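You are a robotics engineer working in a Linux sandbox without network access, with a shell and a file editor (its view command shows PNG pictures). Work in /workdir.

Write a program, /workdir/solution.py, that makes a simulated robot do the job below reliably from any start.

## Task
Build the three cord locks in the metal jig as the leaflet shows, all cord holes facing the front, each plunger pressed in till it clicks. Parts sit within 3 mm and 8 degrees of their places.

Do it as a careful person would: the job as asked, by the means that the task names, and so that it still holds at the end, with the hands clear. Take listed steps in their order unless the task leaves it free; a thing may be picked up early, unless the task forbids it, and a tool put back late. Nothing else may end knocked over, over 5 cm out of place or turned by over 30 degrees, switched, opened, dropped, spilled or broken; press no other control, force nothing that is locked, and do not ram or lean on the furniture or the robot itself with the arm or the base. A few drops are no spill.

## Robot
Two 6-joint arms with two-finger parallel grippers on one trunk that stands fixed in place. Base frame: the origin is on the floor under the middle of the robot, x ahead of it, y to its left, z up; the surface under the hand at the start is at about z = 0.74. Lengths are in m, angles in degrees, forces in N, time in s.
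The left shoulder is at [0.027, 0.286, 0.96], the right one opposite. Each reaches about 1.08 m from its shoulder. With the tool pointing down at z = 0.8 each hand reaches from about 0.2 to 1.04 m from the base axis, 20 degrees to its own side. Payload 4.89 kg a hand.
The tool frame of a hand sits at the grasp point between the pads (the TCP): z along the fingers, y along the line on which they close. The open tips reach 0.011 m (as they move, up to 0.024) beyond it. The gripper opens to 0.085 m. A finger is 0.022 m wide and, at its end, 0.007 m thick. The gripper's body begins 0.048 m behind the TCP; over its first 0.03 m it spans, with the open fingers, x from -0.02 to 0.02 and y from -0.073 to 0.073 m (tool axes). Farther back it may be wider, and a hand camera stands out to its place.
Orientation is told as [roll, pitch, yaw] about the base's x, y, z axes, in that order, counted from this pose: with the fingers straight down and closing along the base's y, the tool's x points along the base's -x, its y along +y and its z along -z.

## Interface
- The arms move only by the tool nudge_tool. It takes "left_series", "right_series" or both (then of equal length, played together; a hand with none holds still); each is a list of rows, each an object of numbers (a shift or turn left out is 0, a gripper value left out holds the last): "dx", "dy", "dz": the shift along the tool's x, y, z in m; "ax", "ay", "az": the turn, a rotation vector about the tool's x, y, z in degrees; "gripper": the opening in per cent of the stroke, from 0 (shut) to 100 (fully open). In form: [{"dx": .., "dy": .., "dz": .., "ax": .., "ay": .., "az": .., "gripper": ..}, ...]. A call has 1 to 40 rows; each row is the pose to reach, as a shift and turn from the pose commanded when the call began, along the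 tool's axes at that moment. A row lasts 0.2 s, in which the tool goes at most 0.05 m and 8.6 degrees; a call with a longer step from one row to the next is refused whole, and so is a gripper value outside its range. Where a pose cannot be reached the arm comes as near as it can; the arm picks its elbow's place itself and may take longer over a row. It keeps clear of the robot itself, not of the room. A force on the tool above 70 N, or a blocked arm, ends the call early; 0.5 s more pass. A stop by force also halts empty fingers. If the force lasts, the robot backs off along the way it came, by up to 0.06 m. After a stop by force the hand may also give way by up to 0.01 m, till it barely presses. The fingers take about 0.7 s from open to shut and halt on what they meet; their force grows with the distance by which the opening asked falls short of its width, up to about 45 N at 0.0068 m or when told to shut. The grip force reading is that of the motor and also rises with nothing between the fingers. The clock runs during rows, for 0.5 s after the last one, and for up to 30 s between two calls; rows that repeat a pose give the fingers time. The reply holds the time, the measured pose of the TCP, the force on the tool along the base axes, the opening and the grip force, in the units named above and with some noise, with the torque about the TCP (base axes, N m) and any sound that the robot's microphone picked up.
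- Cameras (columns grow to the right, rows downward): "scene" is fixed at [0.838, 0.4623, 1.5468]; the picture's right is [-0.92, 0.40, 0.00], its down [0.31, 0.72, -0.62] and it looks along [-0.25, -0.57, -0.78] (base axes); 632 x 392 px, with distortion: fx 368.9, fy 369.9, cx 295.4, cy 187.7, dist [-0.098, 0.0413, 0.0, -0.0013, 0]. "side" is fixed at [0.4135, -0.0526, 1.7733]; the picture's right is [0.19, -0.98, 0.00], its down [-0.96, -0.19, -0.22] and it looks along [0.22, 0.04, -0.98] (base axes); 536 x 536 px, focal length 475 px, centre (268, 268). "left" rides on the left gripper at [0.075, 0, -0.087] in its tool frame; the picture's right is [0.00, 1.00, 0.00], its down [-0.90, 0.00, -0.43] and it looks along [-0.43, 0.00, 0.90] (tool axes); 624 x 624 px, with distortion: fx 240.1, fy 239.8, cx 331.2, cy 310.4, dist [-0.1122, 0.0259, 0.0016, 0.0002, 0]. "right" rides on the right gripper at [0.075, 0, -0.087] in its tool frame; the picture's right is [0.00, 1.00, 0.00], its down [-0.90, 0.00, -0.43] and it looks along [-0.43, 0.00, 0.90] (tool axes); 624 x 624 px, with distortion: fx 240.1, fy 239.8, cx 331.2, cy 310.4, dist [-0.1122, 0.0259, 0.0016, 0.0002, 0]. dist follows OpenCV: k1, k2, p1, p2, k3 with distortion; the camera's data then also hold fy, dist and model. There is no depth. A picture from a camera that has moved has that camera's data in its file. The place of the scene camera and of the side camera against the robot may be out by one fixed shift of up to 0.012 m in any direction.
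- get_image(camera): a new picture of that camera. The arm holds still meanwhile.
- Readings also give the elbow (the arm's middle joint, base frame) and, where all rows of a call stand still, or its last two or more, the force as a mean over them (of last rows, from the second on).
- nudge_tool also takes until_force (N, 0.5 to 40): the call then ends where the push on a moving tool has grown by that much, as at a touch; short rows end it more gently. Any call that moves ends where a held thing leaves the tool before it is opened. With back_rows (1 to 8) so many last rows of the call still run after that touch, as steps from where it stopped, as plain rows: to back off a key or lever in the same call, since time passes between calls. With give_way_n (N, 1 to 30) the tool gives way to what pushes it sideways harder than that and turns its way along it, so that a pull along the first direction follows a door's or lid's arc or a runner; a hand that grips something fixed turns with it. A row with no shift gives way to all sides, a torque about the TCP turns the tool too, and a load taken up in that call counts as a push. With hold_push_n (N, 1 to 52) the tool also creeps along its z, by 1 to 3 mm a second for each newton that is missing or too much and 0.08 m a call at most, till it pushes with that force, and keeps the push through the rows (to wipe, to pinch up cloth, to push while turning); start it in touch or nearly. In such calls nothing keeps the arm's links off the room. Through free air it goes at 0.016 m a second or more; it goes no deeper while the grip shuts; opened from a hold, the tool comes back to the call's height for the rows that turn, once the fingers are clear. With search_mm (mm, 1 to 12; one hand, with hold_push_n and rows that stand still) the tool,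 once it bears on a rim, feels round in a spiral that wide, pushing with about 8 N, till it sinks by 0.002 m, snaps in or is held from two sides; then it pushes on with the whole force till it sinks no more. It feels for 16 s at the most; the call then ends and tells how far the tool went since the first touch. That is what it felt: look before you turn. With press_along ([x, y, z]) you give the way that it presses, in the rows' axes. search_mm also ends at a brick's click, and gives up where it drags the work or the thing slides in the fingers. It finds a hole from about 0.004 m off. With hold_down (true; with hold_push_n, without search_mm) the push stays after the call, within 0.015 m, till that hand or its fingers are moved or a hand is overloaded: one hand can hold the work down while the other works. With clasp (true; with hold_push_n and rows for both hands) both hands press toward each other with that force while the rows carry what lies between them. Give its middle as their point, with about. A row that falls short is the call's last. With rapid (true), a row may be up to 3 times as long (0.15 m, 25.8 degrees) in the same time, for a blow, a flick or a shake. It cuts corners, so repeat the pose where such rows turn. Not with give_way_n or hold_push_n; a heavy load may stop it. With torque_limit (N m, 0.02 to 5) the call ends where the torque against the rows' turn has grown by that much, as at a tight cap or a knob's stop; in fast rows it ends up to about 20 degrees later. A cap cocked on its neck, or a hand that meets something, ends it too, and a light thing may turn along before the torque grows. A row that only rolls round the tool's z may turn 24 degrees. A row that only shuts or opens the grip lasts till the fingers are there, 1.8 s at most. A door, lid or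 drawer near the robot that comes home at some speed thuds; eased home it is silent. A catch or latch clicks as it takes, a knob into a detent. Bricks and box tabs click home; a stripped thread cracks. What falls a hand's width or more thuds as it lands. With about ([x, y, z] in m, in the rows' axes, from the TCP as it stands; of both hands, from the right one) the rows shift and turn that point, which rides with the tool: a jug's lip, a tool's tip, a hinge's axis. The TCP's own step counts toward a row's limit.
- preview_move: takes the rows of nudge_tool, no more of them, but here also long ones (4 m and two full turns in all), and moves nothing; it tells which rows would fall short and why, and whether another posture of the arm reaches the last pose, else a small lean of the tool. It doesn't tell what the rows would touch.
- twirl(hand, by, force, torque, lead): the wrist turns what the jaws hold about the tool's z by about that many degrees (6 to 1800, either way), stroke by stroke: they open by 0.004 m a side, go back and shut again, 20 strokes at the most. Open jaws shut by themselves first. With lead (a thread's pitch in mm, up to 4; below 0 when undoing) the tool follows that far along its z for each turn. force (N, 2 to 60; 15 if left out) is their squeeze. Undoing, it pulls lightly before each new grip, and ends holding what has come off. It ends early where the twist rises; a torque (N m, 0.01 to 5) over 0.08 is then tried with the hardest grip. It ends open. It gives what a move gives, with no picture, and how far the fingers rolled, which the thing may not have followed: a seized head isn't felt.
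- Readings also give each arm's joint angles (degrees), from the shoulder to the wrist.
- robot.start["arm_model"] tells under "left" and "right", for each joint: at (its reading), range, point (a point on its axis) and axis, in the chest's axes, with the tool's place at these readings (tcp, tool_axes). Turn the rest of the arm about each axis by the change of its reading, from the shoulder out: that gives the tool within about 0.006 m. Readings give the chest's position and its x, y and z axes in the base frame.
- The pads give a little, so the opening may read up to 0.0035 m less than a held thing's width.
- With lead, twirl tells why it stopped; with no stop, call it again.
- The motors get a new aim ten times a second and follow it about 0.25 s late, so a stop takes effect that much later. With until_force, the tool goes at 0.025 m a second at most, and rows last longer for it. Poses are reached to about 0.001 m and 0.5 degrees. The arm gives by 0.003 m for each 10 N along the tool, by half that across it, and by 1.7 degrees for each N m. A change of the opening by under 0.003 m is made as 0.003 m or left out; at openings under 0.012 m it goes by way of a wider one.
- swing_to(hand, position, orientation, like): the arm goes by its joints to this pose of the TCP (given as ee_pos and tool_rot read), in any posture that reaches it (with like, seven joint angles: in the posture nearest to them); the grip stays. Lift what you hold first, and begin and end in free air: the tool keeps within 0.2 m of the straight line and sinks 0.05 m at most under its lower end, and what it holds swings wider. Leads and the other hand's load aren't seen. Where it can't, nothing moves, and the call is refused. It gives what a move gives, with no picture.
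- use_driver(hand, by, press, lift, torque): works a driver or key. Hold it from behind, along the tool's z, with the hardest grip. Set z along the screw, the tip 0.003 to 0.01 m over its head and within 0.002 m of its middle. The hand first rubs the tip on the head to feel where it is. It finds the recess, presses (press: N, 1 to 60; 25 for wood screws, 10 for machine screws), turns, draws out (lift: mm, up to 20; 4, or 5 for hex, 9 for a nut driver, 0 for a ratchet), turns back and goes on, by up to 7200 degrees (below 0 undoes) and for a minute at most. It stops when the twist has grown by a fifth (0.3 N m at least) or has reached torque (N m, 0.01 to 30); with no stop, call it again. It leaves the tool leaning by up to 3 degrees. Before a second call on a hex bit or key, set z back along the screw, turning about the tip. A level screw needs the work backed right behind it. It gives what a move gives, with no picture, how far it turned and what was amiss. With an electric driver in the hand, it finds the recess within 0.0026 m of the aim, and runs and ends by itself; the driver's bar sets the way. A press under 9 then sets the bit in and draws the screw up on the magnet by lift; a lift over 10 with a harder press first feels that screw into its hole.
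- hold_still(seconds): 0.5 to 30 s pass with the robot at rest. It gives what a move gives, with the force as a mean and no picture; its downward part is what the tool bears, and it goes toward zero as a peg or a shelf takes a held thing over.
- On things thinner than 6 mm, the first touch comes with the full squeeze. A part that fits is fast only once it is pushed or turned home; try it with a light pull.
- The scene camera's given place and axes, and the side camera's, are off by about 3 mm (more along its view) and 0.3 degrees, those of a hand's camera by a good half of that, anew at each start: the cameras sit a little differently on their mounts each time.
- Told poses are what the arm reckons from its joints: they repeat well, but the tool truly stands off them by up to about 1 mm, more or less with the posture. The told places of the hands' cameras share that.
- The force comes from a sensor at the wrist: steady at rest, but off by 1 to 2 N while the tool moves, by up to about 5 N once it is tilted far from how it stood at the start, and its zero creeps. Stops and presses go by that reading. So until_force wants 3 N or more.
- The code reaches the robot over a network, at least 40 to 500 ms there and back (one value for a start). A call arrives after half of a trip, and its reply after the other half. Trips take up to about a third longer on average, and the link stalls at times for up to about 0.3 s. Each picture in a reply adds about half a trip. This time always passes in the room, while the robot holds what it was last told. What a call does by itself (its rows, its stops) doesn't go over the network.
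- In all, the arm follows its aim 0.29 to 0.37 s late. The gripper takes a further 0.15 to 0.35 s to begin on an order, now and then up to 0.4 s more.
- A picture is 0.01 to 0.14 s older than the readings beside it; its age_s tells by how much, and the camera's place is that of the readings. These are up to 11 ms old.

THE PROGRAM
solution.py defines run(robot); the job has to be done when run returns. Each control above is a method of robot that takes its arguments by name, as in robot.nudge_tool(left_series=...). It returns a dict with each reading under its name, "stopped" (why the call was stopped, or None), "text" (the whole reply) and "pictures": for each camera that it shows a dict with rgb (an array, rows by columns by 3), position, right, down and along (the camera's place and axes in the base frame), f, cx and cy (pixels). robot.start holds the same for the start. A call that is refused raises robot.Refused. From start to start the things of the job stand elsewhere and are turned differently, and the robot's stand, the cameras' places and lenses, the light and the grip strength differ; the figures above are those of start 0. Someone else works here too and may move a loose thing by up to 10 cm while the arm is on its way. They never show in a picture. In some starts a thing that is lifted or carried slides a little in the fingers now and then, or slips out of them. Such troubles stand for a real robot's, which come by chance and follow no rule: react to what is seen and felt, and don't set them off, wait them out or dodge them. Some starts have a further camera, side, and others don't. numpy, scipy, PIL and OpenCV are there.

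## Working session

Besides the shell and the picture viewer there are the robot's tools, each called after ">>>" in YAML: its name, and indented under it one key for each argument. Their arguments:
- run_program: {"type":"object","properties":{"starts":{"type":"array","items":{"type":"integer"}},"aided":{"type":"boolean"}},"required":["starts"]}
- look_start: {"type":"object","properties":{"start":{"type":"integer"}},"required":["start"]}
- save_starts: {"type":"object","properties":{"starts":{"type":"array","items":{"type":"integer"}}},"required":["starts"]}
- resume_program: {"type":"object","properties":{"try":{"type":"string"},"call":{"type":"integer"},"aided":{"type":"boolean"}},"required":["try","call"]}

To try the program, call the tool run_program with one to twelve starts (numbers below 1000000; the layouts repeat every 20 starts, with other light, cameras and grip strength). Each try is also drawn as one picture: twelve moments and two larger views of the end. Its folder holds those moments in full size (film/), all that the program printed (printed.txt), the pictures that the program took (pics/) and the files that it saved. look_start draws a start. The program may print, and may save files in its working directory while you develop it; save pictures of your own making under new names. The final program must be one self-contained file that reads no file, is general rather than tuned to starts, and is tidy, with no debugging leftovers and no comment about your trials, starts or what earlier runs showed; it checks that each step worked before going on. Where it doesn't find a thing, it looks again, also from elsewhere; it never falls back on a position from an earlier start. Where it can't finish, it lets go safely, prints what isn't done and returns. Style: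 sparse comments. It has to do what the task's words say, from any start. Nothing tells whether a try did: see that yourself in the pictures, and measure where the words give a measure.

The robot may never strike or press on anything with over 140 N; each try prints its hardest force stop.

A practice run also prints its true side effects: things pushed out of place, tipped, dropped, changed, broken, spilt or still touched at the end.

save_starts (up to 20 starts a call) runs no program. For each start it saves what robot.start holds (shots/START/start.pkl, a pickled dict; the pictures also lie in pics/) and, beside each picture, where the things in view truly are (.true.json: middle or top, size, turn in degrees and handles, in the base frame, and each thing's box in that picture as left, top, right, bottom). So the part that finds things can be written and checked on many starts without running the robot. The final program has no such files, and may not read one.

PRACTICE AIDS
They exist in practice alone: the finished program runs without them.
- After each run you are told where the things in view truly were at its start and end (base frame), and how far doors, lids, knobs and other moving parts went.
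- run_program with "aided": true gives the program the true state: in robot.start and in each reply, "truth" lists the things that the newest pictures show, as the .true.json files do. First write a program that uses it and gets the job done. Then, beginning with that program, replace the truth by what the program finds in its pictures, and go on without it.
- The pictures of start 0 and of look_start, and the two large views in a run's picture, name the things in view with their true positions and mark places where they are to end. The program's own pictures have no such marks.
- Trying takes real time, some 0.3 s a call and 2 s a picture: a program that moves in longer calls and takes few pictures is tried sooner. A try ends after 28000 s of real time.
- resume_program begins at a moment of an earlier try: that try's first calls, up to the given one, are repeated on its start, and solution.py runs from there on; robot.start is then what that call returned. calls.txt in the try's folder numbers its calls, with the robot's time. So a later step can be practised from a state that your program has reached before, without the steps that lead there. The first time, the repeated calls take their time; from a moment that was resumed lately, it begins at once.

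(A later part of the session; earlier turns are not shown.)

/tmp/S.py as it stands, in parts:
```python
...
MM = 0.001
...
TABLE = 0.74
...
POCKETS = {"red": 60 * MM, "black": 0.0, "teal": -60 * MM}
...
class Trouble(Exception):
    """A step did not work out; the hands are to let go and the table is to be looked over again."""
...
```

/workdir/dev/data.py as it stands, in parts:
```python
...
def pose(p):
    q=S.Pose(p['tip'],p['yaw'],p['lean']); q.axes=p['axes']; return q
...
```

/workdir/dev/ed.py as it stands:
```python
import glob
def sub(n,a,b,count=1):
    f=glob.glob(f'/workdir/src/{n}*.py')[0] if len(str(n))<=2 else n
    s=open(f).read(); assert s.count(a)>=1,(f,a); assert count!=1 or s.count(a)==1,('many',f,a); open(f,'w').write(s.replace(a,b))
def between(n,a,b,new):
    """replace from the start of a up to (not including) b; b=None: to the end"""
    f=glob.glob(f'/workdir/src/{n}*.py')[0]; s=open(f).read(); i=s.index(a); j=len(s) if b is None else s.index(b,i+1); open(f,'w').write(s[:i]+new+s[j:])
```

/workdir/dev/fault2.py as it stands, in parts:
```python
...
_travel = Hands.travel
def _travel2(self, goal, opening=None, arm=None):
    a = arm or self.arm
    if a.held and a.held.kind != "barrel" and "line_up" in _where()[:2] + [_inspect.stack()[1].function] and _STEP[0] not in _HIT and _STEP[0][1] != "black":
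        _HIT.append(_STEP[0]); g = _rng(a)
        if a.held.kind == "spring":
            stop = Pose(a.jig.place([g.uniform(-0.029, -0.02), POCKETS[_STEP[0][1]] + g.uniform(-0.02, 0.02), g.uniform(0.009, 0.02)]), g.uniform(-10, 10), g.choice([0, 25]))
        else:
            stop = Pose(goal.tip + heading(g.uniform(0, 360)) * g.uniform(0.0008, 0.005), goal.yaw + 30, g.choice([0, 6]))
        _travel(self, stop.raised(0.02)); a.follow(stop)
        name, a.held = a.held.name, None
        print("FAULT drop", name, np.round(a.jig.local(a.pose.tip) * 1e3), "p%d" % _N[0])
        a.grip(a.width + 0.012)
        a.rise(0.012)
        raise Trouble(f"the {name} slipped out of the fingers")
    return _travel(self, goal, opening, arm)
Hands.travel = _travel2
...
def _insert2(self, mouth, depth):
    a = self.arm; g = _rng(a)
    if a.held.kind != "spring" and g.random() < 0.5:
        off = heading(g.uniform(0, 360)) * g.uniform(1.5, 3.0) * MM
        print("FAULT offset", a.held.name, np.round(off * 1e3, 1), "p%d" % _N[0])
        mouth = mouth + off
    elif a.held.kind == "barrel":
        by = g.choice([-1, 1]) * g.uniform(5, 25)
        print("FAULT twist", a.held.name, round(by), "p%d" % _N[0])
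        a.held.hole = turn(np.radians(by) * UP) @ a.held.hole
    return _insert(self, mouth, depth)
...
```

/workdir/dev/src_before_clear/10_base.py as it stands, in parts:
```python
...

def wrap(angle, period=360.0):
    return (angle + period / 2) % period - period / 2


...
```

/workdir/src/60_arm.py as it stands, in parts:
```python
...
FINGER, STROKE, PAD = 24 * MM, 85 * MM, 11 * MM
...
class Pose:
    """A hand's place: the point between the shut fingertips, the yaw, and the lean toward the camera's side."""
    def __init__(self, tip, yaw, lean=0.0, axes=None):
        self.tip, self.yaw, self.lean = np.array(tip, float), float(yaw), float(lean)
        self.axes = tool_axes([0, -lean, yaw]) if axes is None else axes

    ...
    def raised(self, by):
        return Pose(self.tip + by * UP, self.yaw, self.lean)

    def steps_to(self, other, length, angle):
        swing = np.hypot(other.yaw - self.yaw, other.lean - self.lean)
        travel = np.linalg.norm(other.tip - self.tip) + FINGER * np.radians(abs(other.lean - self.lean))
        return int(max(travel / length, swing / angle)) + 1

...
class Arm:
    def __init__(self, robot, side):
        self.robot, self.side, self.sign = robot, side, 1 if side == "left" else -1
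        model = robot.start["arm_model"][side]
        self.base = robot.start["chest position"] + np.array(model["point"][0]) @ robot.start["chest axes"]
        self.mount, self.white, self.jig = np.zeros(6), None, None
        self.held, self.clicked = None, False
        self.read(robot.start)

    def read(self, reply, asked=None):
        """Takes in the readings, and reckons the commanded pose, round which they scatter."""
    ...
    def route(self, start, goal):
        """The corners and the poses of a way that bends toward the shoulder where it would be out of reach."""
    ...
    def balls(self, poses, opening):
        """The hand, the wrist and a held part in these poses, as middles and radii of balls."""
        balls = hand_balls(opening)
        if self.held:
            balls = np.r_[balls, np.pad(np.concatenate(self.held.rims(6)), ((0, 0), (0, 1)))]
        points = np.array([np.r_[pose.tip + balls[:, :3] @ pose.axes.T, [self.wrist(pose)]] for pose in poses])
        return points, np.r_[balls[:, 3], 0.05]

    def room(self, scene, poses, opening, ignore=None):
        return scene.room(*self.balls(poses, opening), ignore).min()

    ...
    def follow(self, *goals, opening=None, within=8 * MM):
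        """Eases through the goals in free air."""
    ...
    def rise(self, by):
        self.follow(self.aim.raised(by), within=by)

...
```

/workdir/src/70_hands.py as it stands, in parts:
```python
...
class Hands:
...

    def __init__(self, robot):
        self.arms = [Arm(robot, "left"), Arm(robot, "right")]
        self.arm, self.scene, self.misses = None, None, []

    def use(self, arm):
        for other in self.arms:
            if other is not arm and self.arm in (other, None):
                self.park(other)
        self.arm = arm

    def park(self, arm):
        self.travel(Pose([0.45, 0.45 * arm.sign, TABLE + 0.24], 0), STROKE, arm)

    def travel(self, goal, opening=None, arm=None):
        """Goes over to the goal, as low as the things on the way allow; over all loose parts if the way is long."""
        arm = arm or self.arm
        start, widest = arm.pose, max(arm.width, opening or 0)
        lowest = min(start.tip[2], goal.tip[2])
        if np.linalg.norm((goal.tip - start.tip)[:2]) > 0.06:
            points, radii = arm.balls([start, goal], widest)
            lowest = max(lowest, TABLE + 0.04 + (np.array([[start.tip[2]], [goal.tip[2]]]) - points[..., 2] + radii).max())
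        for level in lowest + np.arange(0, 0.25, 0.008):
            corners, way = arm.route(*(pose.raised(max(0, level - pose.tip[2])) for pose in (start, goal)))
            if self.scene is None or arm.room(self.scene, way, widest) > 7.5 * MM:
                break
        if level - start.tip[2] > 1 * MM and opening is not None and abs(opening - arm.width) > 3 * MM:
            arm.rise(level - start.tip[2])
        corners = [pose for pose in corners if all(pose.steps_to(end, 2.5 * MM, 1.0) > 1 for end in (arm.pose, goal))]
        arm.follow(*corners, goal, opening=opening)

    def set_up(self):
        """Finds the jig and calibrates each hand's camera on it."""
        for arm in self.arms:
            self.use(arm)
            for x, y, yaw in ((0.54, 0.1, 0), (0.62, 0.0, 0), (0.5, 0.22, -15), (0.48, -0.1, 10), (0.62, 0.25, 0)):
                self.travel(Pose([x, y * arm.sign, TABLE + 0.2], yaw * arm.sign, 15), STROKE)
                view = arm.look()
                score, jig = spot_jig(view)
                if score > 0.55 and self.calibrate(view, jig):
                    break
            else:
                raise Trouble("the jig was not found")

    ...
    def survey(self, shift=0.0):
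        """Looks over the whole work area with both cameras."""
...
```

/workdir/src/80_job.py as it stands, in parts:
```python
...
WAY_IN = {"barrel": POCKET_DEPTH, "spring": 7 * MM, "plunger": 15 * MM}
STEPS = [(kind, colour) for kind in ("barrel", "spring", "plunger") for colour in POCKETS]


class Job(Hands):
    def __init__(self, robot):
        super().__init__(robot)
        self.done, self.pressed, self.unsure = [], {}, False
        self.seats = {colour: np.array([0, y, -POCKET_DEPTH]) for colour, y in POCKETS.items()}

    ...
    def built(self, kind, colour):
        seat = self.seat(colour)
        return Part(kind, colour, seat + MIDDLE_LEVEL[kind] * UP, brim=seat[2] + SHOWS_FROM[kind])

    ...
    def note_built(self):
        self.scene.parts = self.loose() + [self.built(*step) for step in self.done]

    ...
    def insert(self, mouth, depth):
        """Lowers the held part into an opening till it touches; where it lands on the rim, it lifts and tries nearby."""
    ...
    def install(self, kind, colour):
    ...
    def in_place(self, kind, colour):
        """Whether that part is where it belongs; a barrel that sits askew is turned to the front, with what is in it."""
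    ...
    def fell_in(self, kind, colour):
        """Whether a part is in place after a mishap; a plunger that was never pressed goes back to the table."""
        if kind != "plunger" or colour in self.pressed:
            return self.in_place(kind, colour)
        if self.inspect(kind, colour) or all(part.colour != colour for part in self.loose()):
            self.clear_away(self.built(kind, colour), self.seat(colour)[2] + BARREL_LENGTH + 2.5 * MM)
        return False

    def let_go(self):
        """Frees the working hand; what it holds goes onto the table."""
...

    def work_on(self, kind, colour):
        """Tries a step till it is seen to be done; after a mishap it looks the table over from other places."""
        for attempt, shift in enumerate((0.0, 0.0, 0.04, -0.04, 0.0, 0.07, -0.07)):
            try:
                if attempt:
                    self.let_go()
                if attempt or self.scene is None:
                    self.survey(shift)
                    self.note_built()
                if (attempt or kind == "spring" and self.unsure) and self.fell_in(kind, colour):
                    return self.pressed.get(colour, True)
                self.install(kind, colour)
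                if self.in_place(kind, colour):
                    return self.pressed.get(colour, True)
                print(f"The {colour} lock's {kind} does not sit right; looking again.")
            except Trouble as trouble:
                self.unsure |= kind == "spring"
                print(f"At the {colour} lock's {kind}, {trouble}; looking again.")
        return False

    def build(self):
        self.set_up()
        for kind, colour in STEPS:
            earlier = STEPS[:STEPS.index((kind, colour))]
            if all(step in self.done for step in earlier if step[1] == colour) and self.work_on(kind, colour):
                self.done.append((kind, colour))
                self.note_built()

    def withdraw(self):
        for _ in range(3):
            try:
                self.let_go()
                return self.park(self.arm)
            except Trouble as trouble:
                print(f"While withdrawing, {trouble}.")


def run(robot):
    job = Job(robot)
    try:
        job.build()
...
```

```bash
cd /workdir; export OMP_NUM_THREADS=1 OPENBLAS_NUM_THREADS=1; python - <<'E'
import sys; sys.path.insert(0,'dev')
from ed import *
between(70,"    def __init__(self, robot):","    def set_up",'''    def __init__(self, robot):
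        self.arms = [Arm(robot, "left"), Arm(robot, "right")]
        self.arm, self.scene, self.misses = self.arms[1], None, []

    def use(self, arm):
        if arm is not self.arm:
            self.park()
            self.arm = arm

    def park(self):
        self.travel(Pose([0.45, 0.45 * self.arm.sign, TABLE + 0.24], 0), STROKE)

    def travel(self, goal, opening=None):
        """Goes over to the goal, as low as the things on the way allow; over all loose parts if the way is long."""
        arm = self.arm
        start, widest = arm.pose, max(arm.width, opening or 0)
        lowest = min(start.tip[2], goal.tip[2])
        if level_gap(start.tip, goal.tip) > 0.06:
            points, radii = arm.balls([start, goal], widest)
            hanging = np.array([[start.tip[2]], [goal.tip[2]]]) - points[..., 2] + radii
            lowest = max(lowest, TABLE + 0.04 + hanging.max())
        for level in lowest + np.arange(0, 0.25, 0.008):
            corners, way = arm.route(*(pose.raised(max(0, level - pose.tip[2])) for pose in (start, goal)))
            if self.scene is None or arm.room(self.scene, way, widest) > 7.5 * MM:
                break
        if level - start.tip[2] > 1 * MM and opening is not None and abs(opening - arm.width) > 3 * MM:
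            arm.rise(level - start.tip[2])
        corners = [pose for pose in corners if all(pose.steps_to(end, 2.5 * MM, 1.0) > 1 for end in (arm.pose, goal))]
        arm.follow(*corners, goal, opening=opening)

''')
sub(10,'''def wrap(angle''','''def level_gap(a, b):
    return np.linalg.norm((a - b)[..., :2], axis=-1)


def wrap(angle''')
between(80,"    def work_on(",None,'''    def work_on(self, kind, colour):
        """Tries a step till it is seen to be done; after a mishap it looks the table over, also from other places."""
        for attempt, shift in enumerate(SURVEY_SHIFTS):
            try:
                if not self.up_to_date:
                    self.let_go()
                    self.survey(shift)
                    self.note_built()
                if not ((attempt or kind == "spring" and self.stray_spring) and self.fell_in(kind, colour)):
                    self.install(kind, colour)
                    if not self.in_place(kind, colour):
                        raise Trouble("it does not sit right")
                self.up_to_date = True
                return kind != "plunger" or self.clicked[colour]
            except Trouble as trouble:
                self.up_to_date = False
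                self.stray_spring |= kind == "spring"
                print(f"At the {colour} lock's {kind}, {trouble}.")
        return False

    def build(self):
        self.set_up()
        for index, (kind, colour) in enumerate(STEPS):
            if all(step in self.done for step in STEPS[:index] if step[1] == colour) and self.work_on(kind, colour):
                self.done.append((kind, colour))
                self.note_built()

    def withdraw(self):
        for _ in range(3):
            try:
                self.let_go()
                return self.park()
            except Trouble as trouble:
                print(f"While withdrawing, {trouble}.")


def run(robot):
    job = Job(robot)
    try:
        job.build()
    except Trouble as trouble:
        print(f"Stopping: {trouble}.")
    finally:
        job.withdraw()
        left = [f"{kind} of the {colour} lock" for kind, colour in STEPS if (kind, colour) not in job.done]
        print("Not done: " + ", ".join(left) + "." if left else "All three cord locks are built.")
''')
sub(80,"        self.done, self.pressed, self.unsure = [], {}, False\n","        self.done, self.clicked = [], {}\n        self.up_to_date = self.stray_spring = False\n")
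sub(80,"self.pressed","self.clicked",9)
sub(80,'''for colour in POCKETS]
''','''for colour in POCKETS]
SURVEY_SHIFTS = [0.0, 0.0, 0.0, 0.04, -0.04, 0.0, 0.07, -0.07]
''')
for f in ('fault','fault2'):
    f='/workdir/dev/%s.py'%f; s=open(f).read()
    s=s.replace("def _travel2(self, goal, opening=None, arm=None):","def _travel2(self, goal, opening=None):").replace("a = arm or self.arm","a = self.arm").replace("_travel(self, goal, opening, arm)","_travel(self, goal, opening)")
    open(f,'w').write(s)
E
grep -n "\[:2\])\|:2\], axis" src/*.py | cut -c1-170; awk 'length>120{print FILENAME":"FNR": "$0}' src/*.py
```

```text
src/10_base.py:37:    return np.linalg.norm((a - b)[..., :2], axis=-1)
src/45_measure.py:139:        cell = np.where(np.linalg.norm((grid - middle)[..., :2], axis=-1) < reach, score, -1).argmax()
src/50_scene.py:49:            clutter &= np.linalg.norm((self.grid - part.centre)[..., :2], axis=-1) > 0.024
src/50_scene.py:77:            at_pocket = any(np.linalg.norm((spot - self.jig.pocket(colour))[:2]) < 0.022 for colour in POCKETS)
src/50_scene.py:126:                if np.linalg.norm((part.centre - spot)[:2]) < reach]
src/80_job.py:29:        return [part for part in self.scene.parts if all(np.linalg.norm((part.centre - seat)[:2]) > 0.012 for seat in seats)]
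src/40_parts.py:43:         return Part(self.kind, self.colour, self.centre + (level - sunk - self.lowest) * UP, self.axis, brim=level * (sunk > 0))
src/45_measure.py:22:         off = np.hypot(points @ np.cross(part.axis, directions).T, (points @ part.axis - HOLE_LEVEL[part.kind])[:, None])
src/45_measure.py:58:             inner, rim = (np.median(sample(view.rgb, view.project(end + np.multiply.outer(radii, spokes) * MM)).mean(-1))
src/45_measure.py:88:     shade = sample(blur(view.grey, 0.6), view.project(pose.tip + (across * [0, 1, 0] + down * UP + [PAD, 0, 0]) @ pose.axes.T))
src/45_measure.py:160:     springs = filter(None, (spring_from_above(steepest, np.r_[rough.centre[:2], level]) for level, sunk in floors if not sunk))
src/50_scene.py:139:                 gap = np.minimum(gap, np.hypot(np.maximum(abs(along) - part.half, 0), np.maximum(across - part.radius, 0)))
src/60_arm.py:28:         return Pose(*(a + share * (b - a) for a, b in zip((self.tip, self.yaw, self.lean), (other.tip, other.yaw, other.lean))))
src/60_arm.py:45:     side += [(-5, gap + 11, -32, 10), (5, gap + 11, -32, 10), (0, gap + 17, -47, 15), (0, 50, -72, 23), (0, 50, -95, 23)]
src/60_arm.py:46:     middle = [(0, 0, -95, 25), (0, 0, -125, 42), (0, 0, -165, 42), (0, 0, -210, 45), (0, 0, -266, 60), (80, 0, -122, 22)]
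src/70_hands.py:50:         ways = [(end, unit(UP - end[2] * end), bearing(-end), np.degrees(np.arccos(end[2])), part.radius) for end in ends]
src/70_hands.py:138:             for x, y, lean in ((-0.08, -0.03, 0), (0.07, 0.03, 20), (0.07, 0.17, 20), (0.07, 0.32, 20), (-0.06, 0.33, 0), (-0.08, 0.17, 0)):
src/80_job.py:29:         return [part for part in self.scene.parts if all(np.linalg.norm((part.centre - seat)[:2]) > 0.012 for seat in seats)]
src/80_job.py:36:             self.use(min(self.arms, key=lambda arm: max(np.linalg.norm(arm.base - spot), 0.78) - 0.001 * (arm is self.arm)))
src/80_job.py:92:                 self.put_down(lambda part: np.linalg.norm(other.base - part.centre) < np.linalg.norm(arm.base - part.centre))
src/80_job.py:100:         """Lowers the held part into an opening till it touches; where it lands on the rim, it lifts and tries nearby."""
src/80_job.py:159:         """Whether that part is where it belongs; a barrel that sits askew is turned to the front, with what is in it."""
```

```bash
cd /workdir && ls && wc -l src/*.py && cat src/10_base.py src/20_view.py src/30_jig.py
```

```text
dev
log.txt
pics
runs
shots
solution.py
src
start0
truth.py
v
   84 src/10_base.py
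  114 src/20_view.py
  119 src/30_jig.py
  164 src/40_parts.py
  184 src/45_measure.py
  140 src/50_scene.py
  157 src/60_arm.py
  258 src/70_hands.py
  235 src/80_job.py
 1455 total
"""Builds three cord locks in the jig: the barrels, then the springs, then the plungers."""
from functools import cached_property
from itertools import product

import cv2
import numpy as np
from scipy import ndimage
from scipy.optimize import least_squares
from scipy.spatial.transform import Rotation

MM = 0.001
UP = np.array([0.0, 0.0, 1.0])
TABLE = 0.74
JIG_HEIGHT = 16 * MM
POCKET_DEPTH = 11 * MM
POCKETS = {"red": 60 * MM, "black": 0.0, "teal": -60 * MM}
GREY = 120.0


class Trouble(Exception):
    """A step did not work out; the hands are to let go and the table is to be looked over again."""


def unit(v):
    return v / np.linalg.norm(v, axis=-1, keepdims=True)


def heading(yaw):
    return np.array([np.cos(np.radians(yaw)), np.sin(np.radians(yaw)), 0.0])


def bearing(v):
    return np.degrees(np.arctan2(v[1], v[0]))


def level_gap(a, b):
    return np.linalg.norm((a - b)[..., :2], axis=-1)


def wrap(angle, period=360.0):
    return (angle + period / 2) % period - period / 2


def turn(vector):
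    return Rotation.from_rotvec(vector).as_matrix()


def tool_axes(rpy):
    return Rotation.from_euler("xyz", rpy, degrees=True).as_matrix() @ np.diag([-1.0, 1.0, -1.0])


def sample(image, uv):
    """Bilinear look-up at pixel positions of any shape."""
    flat = np.nan_to_num(uv.reshape(-1, 2)).astype(np.float32)
    count = len(flat)
    flat = np.pad(flat, ((0, -count % 256), (0, 0))).reshape(-1, 256, 2)
    values = cv2.remap(image, flat, None, cv2.INTER_LINEAR, borderMode=cv2.BORDER_REPLICATE)
    return values.reshape(-1, *image.shape[2:])[:count].reshape(uv.shape[:-1] + image.shape[2:])


def blur(image, sigma):
    return cv2.GaussianBlur(image.astype(np.float32), (0, 0), sigma)


def haze(image):
    return cv2.blur(cv2.blur(np.float32(image), (61, 61)), (61, 61))


def ramp(value, zero, one):
    return np.clip((value - zero) / (one - zero), 0, 1).astype(np.float32)


def plane(middle, half, step):
    """A level square grid of points, indexed by x and y."""
    line = np.arange(-round(half / step), round(half / step) + 1) * step
    return np.stack(np.meshgrid(line, line, [0.0], indexing="ij"), -1)[:, :, 0] + middle


def solve(misses, x, prior, spread, scale):
    """Least squares that shrugs off misses well over the scale (pixels) but heeds the prior."""
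    def cost(y):
        r = misses(y)
        return np.r_[np.sign(r) * scale * np.sqrt(np.log1p((r / scale) ** 2)), 0.5 * (y - prior) / spread]
    return least_squares(cost, x, x_scale=np.minimum(spread, 0.01), max_nfev=12).x
# ---------------------------------------------------------------- pictures

class View:
    """A hand camera's picture with its place, corrected for the mount and the colour cast."""

    def __init__(self, picture, mount=np.zeros(6), white=None, jig=None):
        u, _, vt = np.linalg.svd(np.array([picture[k] for k in ("right", "down", "along")], float).T)
        self.told = np.array(picture["position"], float), u @ vt
        self.focal = np.array([picture["f"], picture.get("fy", picture["f"])])
        self.centre = np.array([picture["cx"], picture["cy"]])
        self.dist = np.array(picture.get("dist", np.zeros(5)), float)
        self.raw = np.ascontiguousarray(picture["rgb"][..., :3])
        if white is None:
            white = np.median(self.raw[:len(self.raw) // 2].reshape(-1, 3), 0)
        self.rgb = self.raw * np.float32(GREY / white)
        self.grey = self.rgb @ np.float32([0.3, 0.59, 0.11])
        self.jig = jig
        self.remount(mount)

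    def remount(self, mount):
        origin, axes = self.told
        self.origin, self.axes = origin + axes @ mount[:3], axes @ turn(mount[3:])

    def slopes(self, points):
        q = (points - self.origin) @ self.axes
        depth = np.maximum(q[..., 2], 1e-4)
        return q[..., 0] / depth, q[..., 1] / depth

    def project(self, points):
        x, y = self.slopes(points)
        k1, k2, p1, p2, k3 = self.dist
        r = np.minimum(x * x + y * y, 4.0)
        gain = 1 + r * (k1 + r * (k2 + r * k3))
        bent = [x * gain + 2 * p1 * x * y + p2 * (r + 2 * x * x), y * gain + p1 * (r + 2 * y * y) + 2 * p2 * x * y]
        return np.stack(bent, -1) * self.focal + self.centre

    def locate(self, points):
        """Pixels of the points, and which of them are in the picture and clear of the open gripper."""
        x, y = self.slopes(points)
        uv = self.project(points)
        gripper = np.interp(abs(x), [0.3, 0.31, 0.55, 0.7, 1.1, 1.5], [0.6, 0.11, 0.16, 0.37, 0.44, 0.85])
        framed = (abs(uv - np.array(self.grey.shape[::-1]) / 2) < len(self.grey) / 2 - 4).all(-1)
        return uv, framed & (y < gripper) & (x * x + y * y < 3.0)

    def framed(self, points):
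        return self.locate(points)[1]

    def cover(self, points):
        """The pixels under a convex solid."""
        mask = np.zeros(self.grey.shape, np.uint8)
        uv = np.clip(self.project(points[(points - self.origin) @ self.axes[:, 2] > 0.01]), -2000, 2000)
        if len(uv):
            cv2.fillConvexPoly(mask, cv2.convexHull(np.int32(np.round(uv))), 1)
        return mask > 0

    @cached_property
    def layers(self):
        """How much each pixel looks like each kind of stuff."""
        soft = blur(self.rgb, 0.7)
        level = soft.mean(-1)
        warm, blue = ((soft[..., k] - soft[..., 1]) / (level + 6) for k in (0, 2))
        chroma = np.hypot(warm, blue)
        grain = blur(abs(blur(self.grey, 0.5) - blur(self.grey, 1.6)), 1.0) / blur(self.grey + 5, 4.0)
        light = 0.75 * GREY
        for _ in range(2):
            table = (chroma < 0.1) & (level > 0.82 * light) & (level < 1.3 * GREY)
            light = (haze(level * table) + 0.02 * GREY) / (haze(table) + 0.02)
        black = ramp(level / light, 0.8, 0.6) * ramp(chroma * (level + 6), 20, 13)
        regions, _ = ndimage.label(black < 0.4)
        gleams = np.bincount(regions.ravel())[regions] < 3500
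        layers = {"red": ramp(warm, 0.3, 0.7) * ramp(blue, -0.3, -0.15),
                  "teal": ramp(warm, -0.12, -0.32) * ramp(blue - 0.15 * warm, -0.04, 0.01),
                  "black": np.maximum(black, gleams & (regions > 0) & (chroma < 0.15)),
                  "wood": ramp(np.hypot(warm - 0.17, blue + 0.22), 0.17, 0.11),
                  "mat": ramp(np.hypot(warm + 0.3, blue + 0.11), 0.2, 0.14) * ramp(blue, -0.01, -0.04),
                  "table": ramp(chroma, 0.16, 0.08) * ramp(level, 45, 60),
                  "lines": ramp(grain - np.median(grain), 0.008, 0.035)}
        for colour in POCKETS:
            label = self.cover(self.jig.box(LABEL_FRONT, LABEL_BACK, LABEL_SIDE, 0, POCKETS[colour], 1.5 * MM))
            layers[colour][label] *= 0.35
        solid = ndimage.binary_opening((chroma > 0.15) | (level < 0.5 * light), np.ones((5, 5)))
        solid |= self.cover(self.jig.box(JIG_FRONT, JIG_BACK, JIG_SIDE, JIG_HEIGHT))
        layers["calm"] = np.float32(~ndimage.binary_dilation(solid, iterations=5))
        layers["wire"] = layers["lines"] * layers["calm"]
        return {name: np.uint8(255 * layer) for name, layer in layers.items()}

    def share(self, name, uv):
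        return sample(self.layers[name], uv) / np.float32(255)


def vote(views, names, points):
    """The mean of these layers over the views that see each point, and how many do."""
    total, count = 0.0, 0
    for view in views:
        uv, seen = view.locate(points)
        total = total + np.array([view.share(name, uv) for name in names]) * seen
        count = count + seen
    return *(total / np.maximum(count, 1)), count


def find_edges(image, view, points, outward, reach, least):
    """Looks across an expected outline for the nearest steep fall of the image."""
    uv = view.project(points)
    along = view.project(points + 0.1 * MM * unit(np.cross(outward, points - view.origin))) - uv
    normal = unit(along[:, ::-1] * [1, -1])
    normal *= np.sign(((view.project(points + 0.1 * MM * outward) - uv) * normal).sum(1))[:, None]
    steps = np.arange(-reach - 1, reach + 1.01, 0.25)
    values = sample(image, uv[:, None] + steps[:, None] * normal[:, None])
    fall, steps = values[:, :-6] - values[:, 6:], steps[3:-3]
    best = (fall * np.exp(-0.5 * (steps / reach) ** 2))[:, 1:-1].argmax(1) + 1
    peak = fall[np.arange(len(uv)), best]
    weight = np.exp(-0.5 * (steps - steps[best, None]) ** 2) * np.maximum(fall - peak[:, None] / 2, 0)
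    offset = (weight * steps).sum(1) / (weight.sum(1) + 1e-9)
    return uv + offset[:, None] * normal, normal, peak > least
# ---------------------------------------------------------------- the jig

JIG_BACK, JIG_FRONT, JIG_SIDE = 24.15 * MM, -36.15 * MM, 105.15 * MM
LABEL_BACK, LABEL_FRONT, LABEL_SIDE = -18.75 * MM, -31.15 * MM, 16.75 * MM
POCKET_RADIUS = 11.5 * MM


class Jig:
    """Origin on the top face at the middle pocket, x away from the labels."""

    def __init__(self, origin, yaw):
        self.origin, self.yaw = np.array(origin, float), yaw
        self.axes = turn(np.radians(yaw) * UP)

    def place(self, points):
        return self.origin + np.asarray(points) @ self.axes.T

    def local(self, points):
        return (points - self.origin) @ self.axes

    def box(self, front, back, side, depth, y=0.0, margin=0.0):
        return self.place([(u, v, w) for u in (front - margin, back + margin)
                           for v in y + np.linspace(-1, 1, 5) * (side + margin) for w in (0, -depth)])

    def pocket(self, colour):
        return self.place([0, POCKETS[colour], -POCKET_DEPTH])


def on_jig(local, margin=0.0):
    x, y = local[..., 0], local[..., 1]
    return (x > JIG_FRONT - margin) & (x < JIG_BACK + margin) & (abs(y) < JIG_SIDE + margin)


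def on_label(local, colour, margin=0.0):
    x, y = local[..., 0], local[..., 1]
    return (x > LABEL_FRONT - margin) & (x < LABEL_BACK + margin) & (abs(y - POCKETS[colour]) < LABEL_SIDE + margin)


def among_labels(local):
    return local[2] > 0 and any(on_label(local, colour, 9 * MM) for colour in POCKETS)


def jig_outline():
    """Points on the edges of the top face, each with the way in which the picture darkens."""
    points, outward = [], []

    def line(a, b, normal, count):
        points.extend(np.linspace(a, b, count))
        outward.extend([normal] * count)

    line((JIG_BACK, -0.095), (JIG_BACK, 0.095), (1, 0), 40)
    line((JIG_FRONT, -0.095), (JIG_FRONT, 0.095), (-1, 0), 40)
    for side in (1, -1):
        line((-0.028, side * JIG_SIDE), (0.016, side * JIG_SIDE), (0, side), 12)
    for y in POCKETS.values():
        line((LABEL_BACK, y - 0.015), (LABEL_BACK, y + 0.015), (-1, 0), 8)
        line((LABEL_FRONT, y - 0.015), (LABEL_FRONT, y + 0.015), (1, 0), 8)
        for side in (1, -1):
            line((-0.029, y + side * LABEL_SIDE), (-0.021, y + side * LABEL_SIDE), (0, -side), 4)
    return np.pad(points, ((0, 0), (0, 1))), np.pad(outward, ((0, 0), (0, 1))).astype(float)


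def spot_jig(view):
    """Match score and rough place of the jig in one picture."""
    step = 2 * MM
    grid = plane([0.68, 0.0, TABLE + JIG_HEIGHT], 0.46, step)
    uv, seen = view.locate(grid)
    image = np.where(seen[..., None], sample(view.rgb, uv), np.float32(GREY))
    best = 0.0, None
    for yaw in range(-24, 25, 3):
        local = Jig([0, 0, 0], yaw).local(plane([0, 0, 0], 0.124, step))
        pattern = np.full(local.shape, GREY, np.float32)
        pattern[on_jig(local)] = 215
        for colour, paint in (("red", (185, 70, 80)), ("black", (80, 80, 85)), ("teal", (70, 135, 145))):
            pattern[on_label(local, colour)] = paint
        mask = on_jig(local, 8 * MM).astype(np.float32)
        score = cv2.matchTemplate(image, blur(pattern, 0.7), cv2.TM_CCOEFF_NORMED, mask=mask)
        score = np.where(abs(score) < 0.999, score, 0)
        at = np.unravel_index(score.argmax(), score.shape)
        if score[at] > best[0]:
            best = score[at], Jig(grid[at[0] + len(local) // 2, at[1] + len(local) // 2], yaw)
    return best


def calibrate(views, jig):
    """The jig's place as this arm reckons it, the camera's mount error and the share of edges that agree."""
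    points, outward = jig_outline()
    first = np.r_[jig.origin, np.radians(jig.yaw), np.zeros(6)]
    spread = np.r_[0.05, 0.05, 1 * MM, 0.2, [2 * MM] * 3, [0.004] * 3]
    images = [blur(view.grey, 0.6) for view in views]

    def apply(x):
        for view in views:
            view.remount(x[4:])
        return Jig(x[:3], np.degrees(x[3]))

    def misses(x):
        world = apply(x).place(points)
        return np.concatenate([((view.project(world[use]) - found[use]) * normal[use]).sum(1)
                               for view, (found, normal, use) in zip(views, marks)])

    x = first
    for reach in (9, 6, 4, 3, 2, 2):
        jig = apply(x)
        world, marks, expected = jig.place(points), [], 0
        for view, image in zip(views, images):
            found, normal, clear = find_edges(image, view, world, outward @ jig.axes.T, reach, 8)
            seen = view.framed(world)
            marks.append((found, normal, clear & seen))
            expected += seen.sum()
        x = solve(misses, x, first, spread, reach / 6)
    return apply(x), x[4:], (abs(misses(x)) < 0.6).sum() / max(expected, 200)


def table_colour(views, jig):
    spots = plane(jig.place([-0.09, 0, -JIG_HEIGHT]), 0.14, 8 * MM)
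    spots = spots[~on_jig(jig.local(spots), 15 * MM)]
    looks = [(view, *view.locate(spots)) for view in views]
    return np.median(np.concatenate([sample(view.raw, uv)[seen] for view, uv, seen in looks]), 0)
```

```bash
cd /workdir && cat src/40_parts.py src/45_measure.py
```

```text
# ---------------------------------------------------------------- the parts

# Cylinders as (radius, from, to) along the axis, counted from the part's middle.
SHAPES = {"barrel": np.array([(10.5, -16.5, 16.5)]) * MM,
          "plunger": np.array([(7.0, -15.0, 6.0), (9.7, 6.0, 14.5)]) * MM,
          "spring": np.array([(6.0, -7.0, 7.0)]) * MM}
HOLE_LEVEL = {"barrel": 9 * MM, "plunger": -4.7 * MM}
HOLE_RADIUS, BORE_RADIUS, WALL = 3.25 * MM, 7.5 * MM, 3 * MM
LYING_TILT = {"barrel": 90, "plunger": 82, "spring": 90}
LEANING_TILTS = {"barrel": [25, 55], "plunger": [25, 55, 110, 145]}


class Part:
    """The axis points to the barrel's mouth or the plunger's head; hole is the cord hole's direction.

    A part that is sunk in something is hidden below the level of brim.
    """

    def __init__(self, kind, colour, centre, axis=UP, hole=None, brim=0.0):
        self.kind, self.colour, self.hole, self.brim = kind, colour, hole, brim
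        self.centre, self.axis = np.array(centre, float), unit(np.array(axis, float))
        self.shape = SHAPES[kind]
        self.radius, self.half = self.shape[:, 0].max(), -self.shape[0, 1]
        self.name, self.layer = (kind, "lines") if kind == "spring" else (f"{colour} {kind}", colour)

    @property
    def tilt(self):
        return np.degrees(np.arccos(np.clip(self.axis[2], -1, 1)))

    @property
    def foot(self):
        return self.centre - self.half * self.axis

    @property
    def lowest(self):
        return min(rim[:, 2].min() for rim in self.rims())

    @property
    def standing(self):
        return self.tilt < 8

    def on_floor(self, level, sunk=0.0):
        return Part(self.kind, self.colour, self.centre + (level - sunk - self.lowest) * UP, self.axis, brim=level * (sunk > 0))

    def moved(self, rotation, shift):
        hole = None if self.hole is None else rotation @ self.hole
        return Part(self.kind, self.colour, rotation @ self.centre + shift, rotation @ self.axis, hole, self.brim)

    def spokes(self, angles, zero=None):
        """Unit vectors round the axis, counted from the direction nearest to zero."""
        zero = np.eye(3)[abs(self.axis).argmin()] if zero is None else zero
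        side = unit(np.cross(self.axis, zero))
        angles = np.radians(angles)[..., None]
        return np.cos(angles) * np.cross(side, self.axis) + np.sin(angles) * side

    def rims(self, count=20):
        spokes = self.spokes(np.arange(count) * 360 / count)
        return [np.concatenate([self.centre + r * spokes + h * self.axis for h in ends]) for r, *ends in self.shape]

    def outline(self, view):
        """Points of the part on its outline in that view, and their outward directions."""
        eye, points, outward, owner = view.origin - self.centre, [], [], []
        for index, (radius, low, high) in enumerate(self.shape):
            graze = np.degrees(np.arccos(min(1.0, radius / np.linalg.norm(np.cross(eye, self.axis)))))
            levels = np.arange(low + 1.5 * MM, high - 1 * MM, 1.5 * MM)
            for spoke in self.spokes(np.array([graze, -graze]), eye):
                points += list(radius * spoke + levels[:, None] * self.axis)
                outward += [spoke] * len(levels)
            angles = np.arange(-175.0, 180, 10)
            for level, way in ((low, -self.axis), (high, self.axis)):
                facing = (eye - level * self.axis) @ way > 0
                for spoke in self.spokes(angles[(abs(angles) > graze) == facing], eye):
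                    tangent = np.cross(self.axis, spoke)
                    normal = unit(np.cross(tangent, eye))
                    points.append(radius * spoke + level * self.axis)
                    outward.append(normal * np.sign(normal @ (spoke + way)))
            owner += [index] * (len(points) - len(owner))
        points, outward = self.centre + np.array(points), np.array(outward)
        hulls = [cv2.convexHull(view.project(rim).astype(np.float32)) for rim in self.rims()]
        bare = [all(k == index or cv2.pointPolygonTest(hull, tuple(uv), True) < -1 for k, hull in enumerate(hulls))
                for index, uv in zip(owner, view.project(points))]
        bare &= points[:, 2] > self.brim
        return points[bare], outward[bare]


def attitudes(colour, spot, floors):
    """The ways in which a barrel or a plunger can rest at a spot on any of these floors, or lean at a step."""
    for kind, leaning in LEANING_TILTS.items():
        for tilt in [0, LYING_TILT[kind], 180][:2 + (kind == "plunger")] + leaning * (len(floors) > 1):
            for yaw in range(0, 360 if tilt % 90 else 180, 30 if tilt in leaning else 20) if tilt % 180 else [0]:
                part = Part(kind, colour, spot, np.sin(np.radians(tilt)) * heading(yaw) + np.cos(np.radians(tilt)) * UP)
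                yield from (part.on_floor(*floor) for floor in floors)


def match_shape(views, guesses, slack):
    """Slides each guess over the level plane; gives the one whose outline best holds the patch of its stuff."""
    step, size, layer = 1 * MM, 50, guesses[0].layer
    middle = np.mean([guess.centre for guess in guesses], 0)
    grid = plane(middle, size * step + slack, step)
    patches = []
    for view in views:
        uv, seen = view.locate(grid)
        ray = unit(view.origin - middle)
        if ray[2] > 0.45 and view.framed(plane(middle, 8 * MM, 8 * MM)).all():
            patches.append((view, np.float32((2 * view.share(layer, uv) - 1) * seen * ray[2])))
    best = 0.0, None
    for guess in guesses if patches else []:
        gain, rims = 0.0, [np.maximum(rim, [-np.inf, -np.inf, guess.brim]) for rim in guess.rims()]
        for view, patch in patches:
            shadow = np.zeros((2 * size + 1,) * 2, np.uint8)
            for rim in rims:
                ray = rim - view.origin
                flat = view.origin + ray * (middle[2] - view.origin[2]) / ray[:, 2:]
                corners = np.int32(np.round(16 * ((flat - middle)[:, 1::-1] / step + size)))
                cv2.fillConvexPoly(shadow, cv2.convexHull(corners), 1, shift=4)
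            gain = gain + cv2.matchTemplate(patch, np.float32(shadow), cv2.TM_CCORR)
        at = np.unravel_index(gain.argmax(), gain.shape)
        if gain[at] > best[0]:
            best = gain[at], guess.moved(np.eye(3), np.r_[np.array(at) * step - slack, 0])
    return best[1]


def tint(view, colour):
    """The picture as one channel in which that colour is bright."""
    blend = {"red": (1, -1, 0), "teal": (-1, -0.3, 1.3), "black": (-0.3, -0.59, -0.11)}[colour]
    return blur(view.rgb @ np.float32(blend), 0.6)


def fit_outline(views, part, spread):
    """Refines a barrel's or plunger's pose on its edges; spread is the doubt in shift and turn."""
    def posed(x):
        rotation = turn(x[3:])
        return rotation, part.centre + x[:3] - rotation @ part.centre

    def misses(x):
        rotation, shift = posed(x)
        return np.concatenate([((view.project(points @ rotation.T + shift) - found) * normal).sum(1)
                               for view, points, found, normal in marks])

    images = [tint(view, part.colour) for view in views]
    x = np.zeros(6)
    for reach in (6, 4, 3, 2):
        rotation, shift = posed(x)
        marks, expected = [], 0
        for view, image in zip(views, images):
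            points, outward = part.moved(rotation, shift).outline(view)
            found, normal, clear = find_edges(image, view, points, outward, reach, 6)
            seen = view.framed(points)
            use = clear & seen
            marks.append((view, ((points - shift) @ rotation)[use], found[use], normal[use]))
            expected += seen.sum()
        x = solve(misses, x, 0.0, spread, reach / 4)
    return part.moved(*posed(x)), (abs(misses(x)) < 1.2).sum() / max(expected, 20)


def distinct(views, part):
    """How much more of the part's stuff there is within its outline than round it; the median over the views."""
    scores = []
    for view in views:
        if view.framed(plane(part.centre, 8 * MM, 8 * MM)).all():
            points, outward = part.outline(view)
            inside, outside = (view.share(part.layer, view.project(points + gap * MM * outward)) for gap in (-2.5, 4))
            scores.append(inside.mean() - outside.mean())
    return np.median(scores) if scores else 0.0
ASKEW_LIMIT = 36.0
COIL_RADIUS = 5.3 * MM


def hole_match(view, part, directions, back):
    """Least-squares sums for a cord hole along each direction: dark in the front wall, or bright in the back wall."""
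    radius = BORE_RADIUS if back else part.shape[0, 0]
    eye = view.origin - part.centre
    spokes = part.spokes(np.linspace(-66, 66, 45) + 180 * back, eye)[:, None]
    levels = np.arange(-5.5, 5.6, 0.5)[:, None] * MM
    wall = radius * spokes + (HOLE_LEVEL[part.kind] + levels) * part.axis
    ray = unit(wall - eye)
    facing = abs((ray * spokes).sum(-1, keepdims=True))
    to_top = (part.shape[-1, 2 if back else 1] - wall @ part.axis) / (ray @ part.axis)
    aside = np.linalg.norm(np.cross(wall + ray * to_top[..., None], part.axis), axis=-1)
    bare = aside < BORE_RADIUS - 0.7 * MM if back else (aside > part.radius + 0.5 * MM) | (part.kind == "barrel")
    use = bare & view.framed(part.centre + wall) & (facing[..., 0] > 0.15)
    if use.sum() < 50:
        return np.zeros((2, len(directions)))

    def inside(points):
        off = np.hypot(points @ np.cross(part.axis, directions).T, (points @ part.axis - HOLE_LEVEL[part.kind])[:, None])
        return ramp(off, HOLE_RADIUS + 0.5 * MM, HOLE_RADIUS - 0.5 * MM)

    deep = inside(wall[use]) * ((0.1 if back else 0.6) + inside((wall + ray * WALL / facing)[use]))
    column, row = np.nonzero(use)
    shading = np.c_[np.eye(len(spokes))[column], row, row ** 2]
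    pattern = (deep - shading @ np.linalg.lstsq(shading, deep, rcond=None)[0]) * (1 if back else -1)
    weight = facing[use][:, 0] / np.linalg.norm(eye) * 0.1
    shade = np.log(sample(view.rgb, view.project(part.centre + wall[use])).mean(-1) + 8)
    shade -= shading @ np.linalg.lstsq(shading, shade, rcond=None)[0]
    return np.array([(weight * shade) @ pattern, weight @ pattern ** 2])


def find_hole(views, part, slack=0.0):
    """The part with its cord hole's direction and shifted along its axis to match it, and how clear the hole is."""
    angles, best = np.arange(0.0, 180, 2), (-np.inf, None)
    for shift in np.arange(-slack, slack + 0.1 * MM, 0.5 * MM):
        trial = part.moved(np.eye(3), shift * part.axis)
        match, norm = sum(hole_match(view, trial, trial.spokes(angles), back)
                          for view in views for back in range(1 + (part.kind == "barrel")))
        score = match / np.sqrt(norm + 10)
        at = score.argmax()
        if score[at] > best[0]:
            before, peak, after = score.take([at - 1, at, at + 1], mode="wrap")
            trial.hole = trial.spokes(angles[at] + (before - after) / min(before - 2 * peak + after, -1e-9))
            best = peak, trial
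    return best[::-1]


def hollow(views, part):
    """How much darker than its rim the barrel's front end is; half-way if no view shows that end."""
    end, spokes = part.centre + part.half * part.axis, part.spokes(np.arange(0, 360, 15))
    depths, weights = [], []
    for view in views:
        facing = unit(view.origin - end) @ part.axis
        if facing > 0.25 and view.framed(end):
            inner, rim = (np.median(sample(view.rgb, view.project(end + np.multiply.outer(radii, spokes) * MM)).mean(-1))
                          for radii in ([2, 4, 5.5], [8.6, 9.2]))
            depths.append(1 - inner / rim)
            weights.append(facing ** 2)
    return np.average(depths, weights=weights) if depths else 0.22


def recognise_plastic(views, rough, floors):
    guess = match_shape(views, list(attitudes(rough.colour, rough.centre, floors)), 14 * MM)
    if guess is None:
        return None
    part, agreement = fit_outline(views, guess, np.r_[4 * MM, 4 * MM, 0.2 * MM, 0.002, 0.002, 0.2])
    if len(floors) > 1:
        free, better = fit_outline(views, guess, np.r_[[4 * MM] * 3, [0.3] * 3])
        if min(abs(free.tilt - tilt) for tilt in (0, LYING_TILT[free.kind], 180)) > 8:
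            part, agreement = free, better
    if distinct(views, part) + agreement < 0.9:
        return None
    if part.kind == "barrel":
        flipped = Part(part.kind, part.colour, part.centre, -part.axis, brim=part.brim)
        part = max(part, flipped, key=lambda end: hollow(views, end))
    if part.standing:
        part.hole = find_hole(views, part, 1 * MM)[0].hole
    return part


def grip_line(view, pose):
    """Where along the tool's y the picture shows the middle between the fingers."""
    step = 0.1 * MM
    across, down = np.arange(-260, 261)[:, None] * step, np.arange(-26, 0, 0.5)[:, None, None] * MM
    shade = sample(blur(view.grey, 0.6), view.project(pose.tip + (across * [0, 1, 0] + down * UP + [PAD, 0, 0]) @ pose.axes.T))
    edges = np.sqrt(abs(ndimage.gaussian_filter(shade, 2, order=(0, 1))))
    edges -= edges.mean(1, keepdims=True)
    mirror = cv2.matchTemplate(edges, np.ascontiguousarray(edges[:, -51:49:-1]), cv2.TM_CCORR)[0]
    return (mirror.argmax() - 50) * step / 2


def in_hand(view, pose, held):
    """The held part as a picture shows it, or None if its cord hole cannot be made out."""
    held = held.moved(np.eye(3), [0, grip_line(view, pose) - held.centre[1], 0])
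    if held.kind == "spring":
        return held
    seen, clarity = find_hole([view], pose.give(held), 4 * MM)
    seen = pose.take(seen)
    if clarity < 0.65 or abs(askew(seen)) > ASKEW_LIMIT:
        return None
    if abs(askew(seen) - askew(held)) < 6:
        seen.hole = unit(2 * seen.hole + held.hole * np.sign(held.hole @ seen.hole))
    return seen


def askew(held):
    """How far a held part's cord hole points to the left of the hand's own heading."""
    return 0.0 if held.hole is None else wrap(bearing(tool_axes([0, 0, 0]) @ held.hole), 180)


def coil_in_bore(view, barrel):
    """Whether a picture from above shows the bright arcs of a coil down in the barrel."""
    radii = np.arange(3.0, 7.3, 0.25) * MM
    coil = barrel.centre + 1 * MM * UP + radii[:, None, None] * barrel.spokes(np.arange(0, 360, 4))
    shade = ndimage.uniform_filter1d(sample(view.rgb, view.project(coil)).mean(-1), 3, mode="wrap")
    ridge = shade - np.maximum(np.minimum.accumulate(shade), np.minimum.accumulate(shade[::-1])[::-1])
    return np.sort(ridge[abs(radii - COIL_RADIUS) < 1.2 * MM].max(0))[-12:].mean() > 30


def spring_from_above(view, floor):
    """The spring near that spot of its floor: a ring round a calm middle if it stands, a striped patch if it lies."""
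    step = 0.4 * MM
    grid = plane(floor + 9 * MM * UP, 0.03, step)
    uv, seen = view.locate(grid)
    shade = np.log(sample(view.grey, uv) + 10)
    slopes = np.stack([ndimage.gaussian_filter(shade, 1.0, order) for order in ((1, 0), (0, 1))], -1)
    slopes -= ndimage.gaussian_filter(slopes, (4, 4, 0))
    busy = np.float32(np.sqrt(np.linalg.norm(slopes, axis=-1)) * seen)
    offsets = plane(np.zeros(3), 13 * MM, step) / MM
    radius, sectors = np.linalg.norm(offsets, axis=-1), bearing(offsets.T).T // 60 % 6

    def mean(mask):
        return cv2.filter2D(busy, -1, np.float32(mask / mask.sum()))

    def top(score, middle, reach):
        cell = np.where(np.linalg.norm((grid - middle)[..., :2], axis=-1) < reach, score, -1).argmax()
        return grid.reshape(-1, 3)[cell], score.flat[cell]

    ring = abs(radius - COIL_RADIUS / MM) < 1.4
    weakest = np.min([mean(ring & (sectors == k)) for k in range(6)], 0)
    spot, score = top((weakest + mean(radius < 7.2)) / 2 - mean((radius > 9.5) & (radius < 12.5)), floor, 0.017)
    if score < 0.06:
        return None
    core, whole = (slopes[np.linalg.norm(grid - spot, axis=-1) < reach * MM] for reach in (3.0, 6.5))
    if (core ** 2).mean() < 0.7 * (whole ** 2).mean():
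        spot, _ = top(mean(ring) - mean(radius < 3.5) / 2 - mean(abs(radius - 8) < 1) / 2, spot, 3 * MM)
        return Part("spring", None, spot - 2 * MM * UP)
    axis = np.r_[np.linalg.eigh(whole.T @ whole)[1][:, 1], 0]
    along, across = abs(offsets @ axis), abs(offsets @ np.cross(UP, axis))
    body = (along < 7.5) & (across < 6)
    spot, _ = top(mean(body) - mean((along < 10) & (across < 8.5) & ~body), spot, 4 * MM)
    return Part("spring", None, spot - 3 * MM * UP, axis)


def recognise_spring(views, rough, floors):
    steepest = max(views, key=lambda view: unit(view.origin - rough.centre)[2])
    springs = filter(None, (spring_from_above(steepest, np.r_[rough.centre[:2], level]) for level, sunk in floors if not sunk))
    return max(springs, key=lambda spring: distinct(views, spring), default=None)


def still_there(view, part):
    """Whether a picture shows the part's patch, or else its edges, at its place."""
    patch = match_shape([view], [part], 6 * MM)
    if patch and np.linalg.norm(patch.centre - part.centre) < 3.5 * MM:
        return True
    if part.kind == "spring":
        return distinct([view], part) > 0.35
    edges, agreement = fit_outline([view], part, np.r_[4 * MM, 4 * MM, 0.2 * MM, [0.002] * 3])
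    return agreement > 0.5 and np.linalg.norm(edges.centre - part.centre) < 2 * MM


def confirm(views, goal, doubt):
    """The upright part as its edges show it, if that is at the goal; doubt is for its height."""
    part, agreement = fit_outline(views, goal, np.r_[2 * MM, 2 * MM, doubt, [0.002] * 3])
    return part if agreement > 0.25 and abs(part.centre - goal.centre).max() < 3 * MM else None


def identify(views, rough, floors):
    """The part of that colour, or the spring, that the views show near a rough one, the last view too; or None."""
    part = views and (recognise_spring if rough.kind == "spring" else recognise_plastic)(views, rough, floors)
    return part if part and distinct(views, part) > 0.3 and still_there(views[-1], part) else None
```

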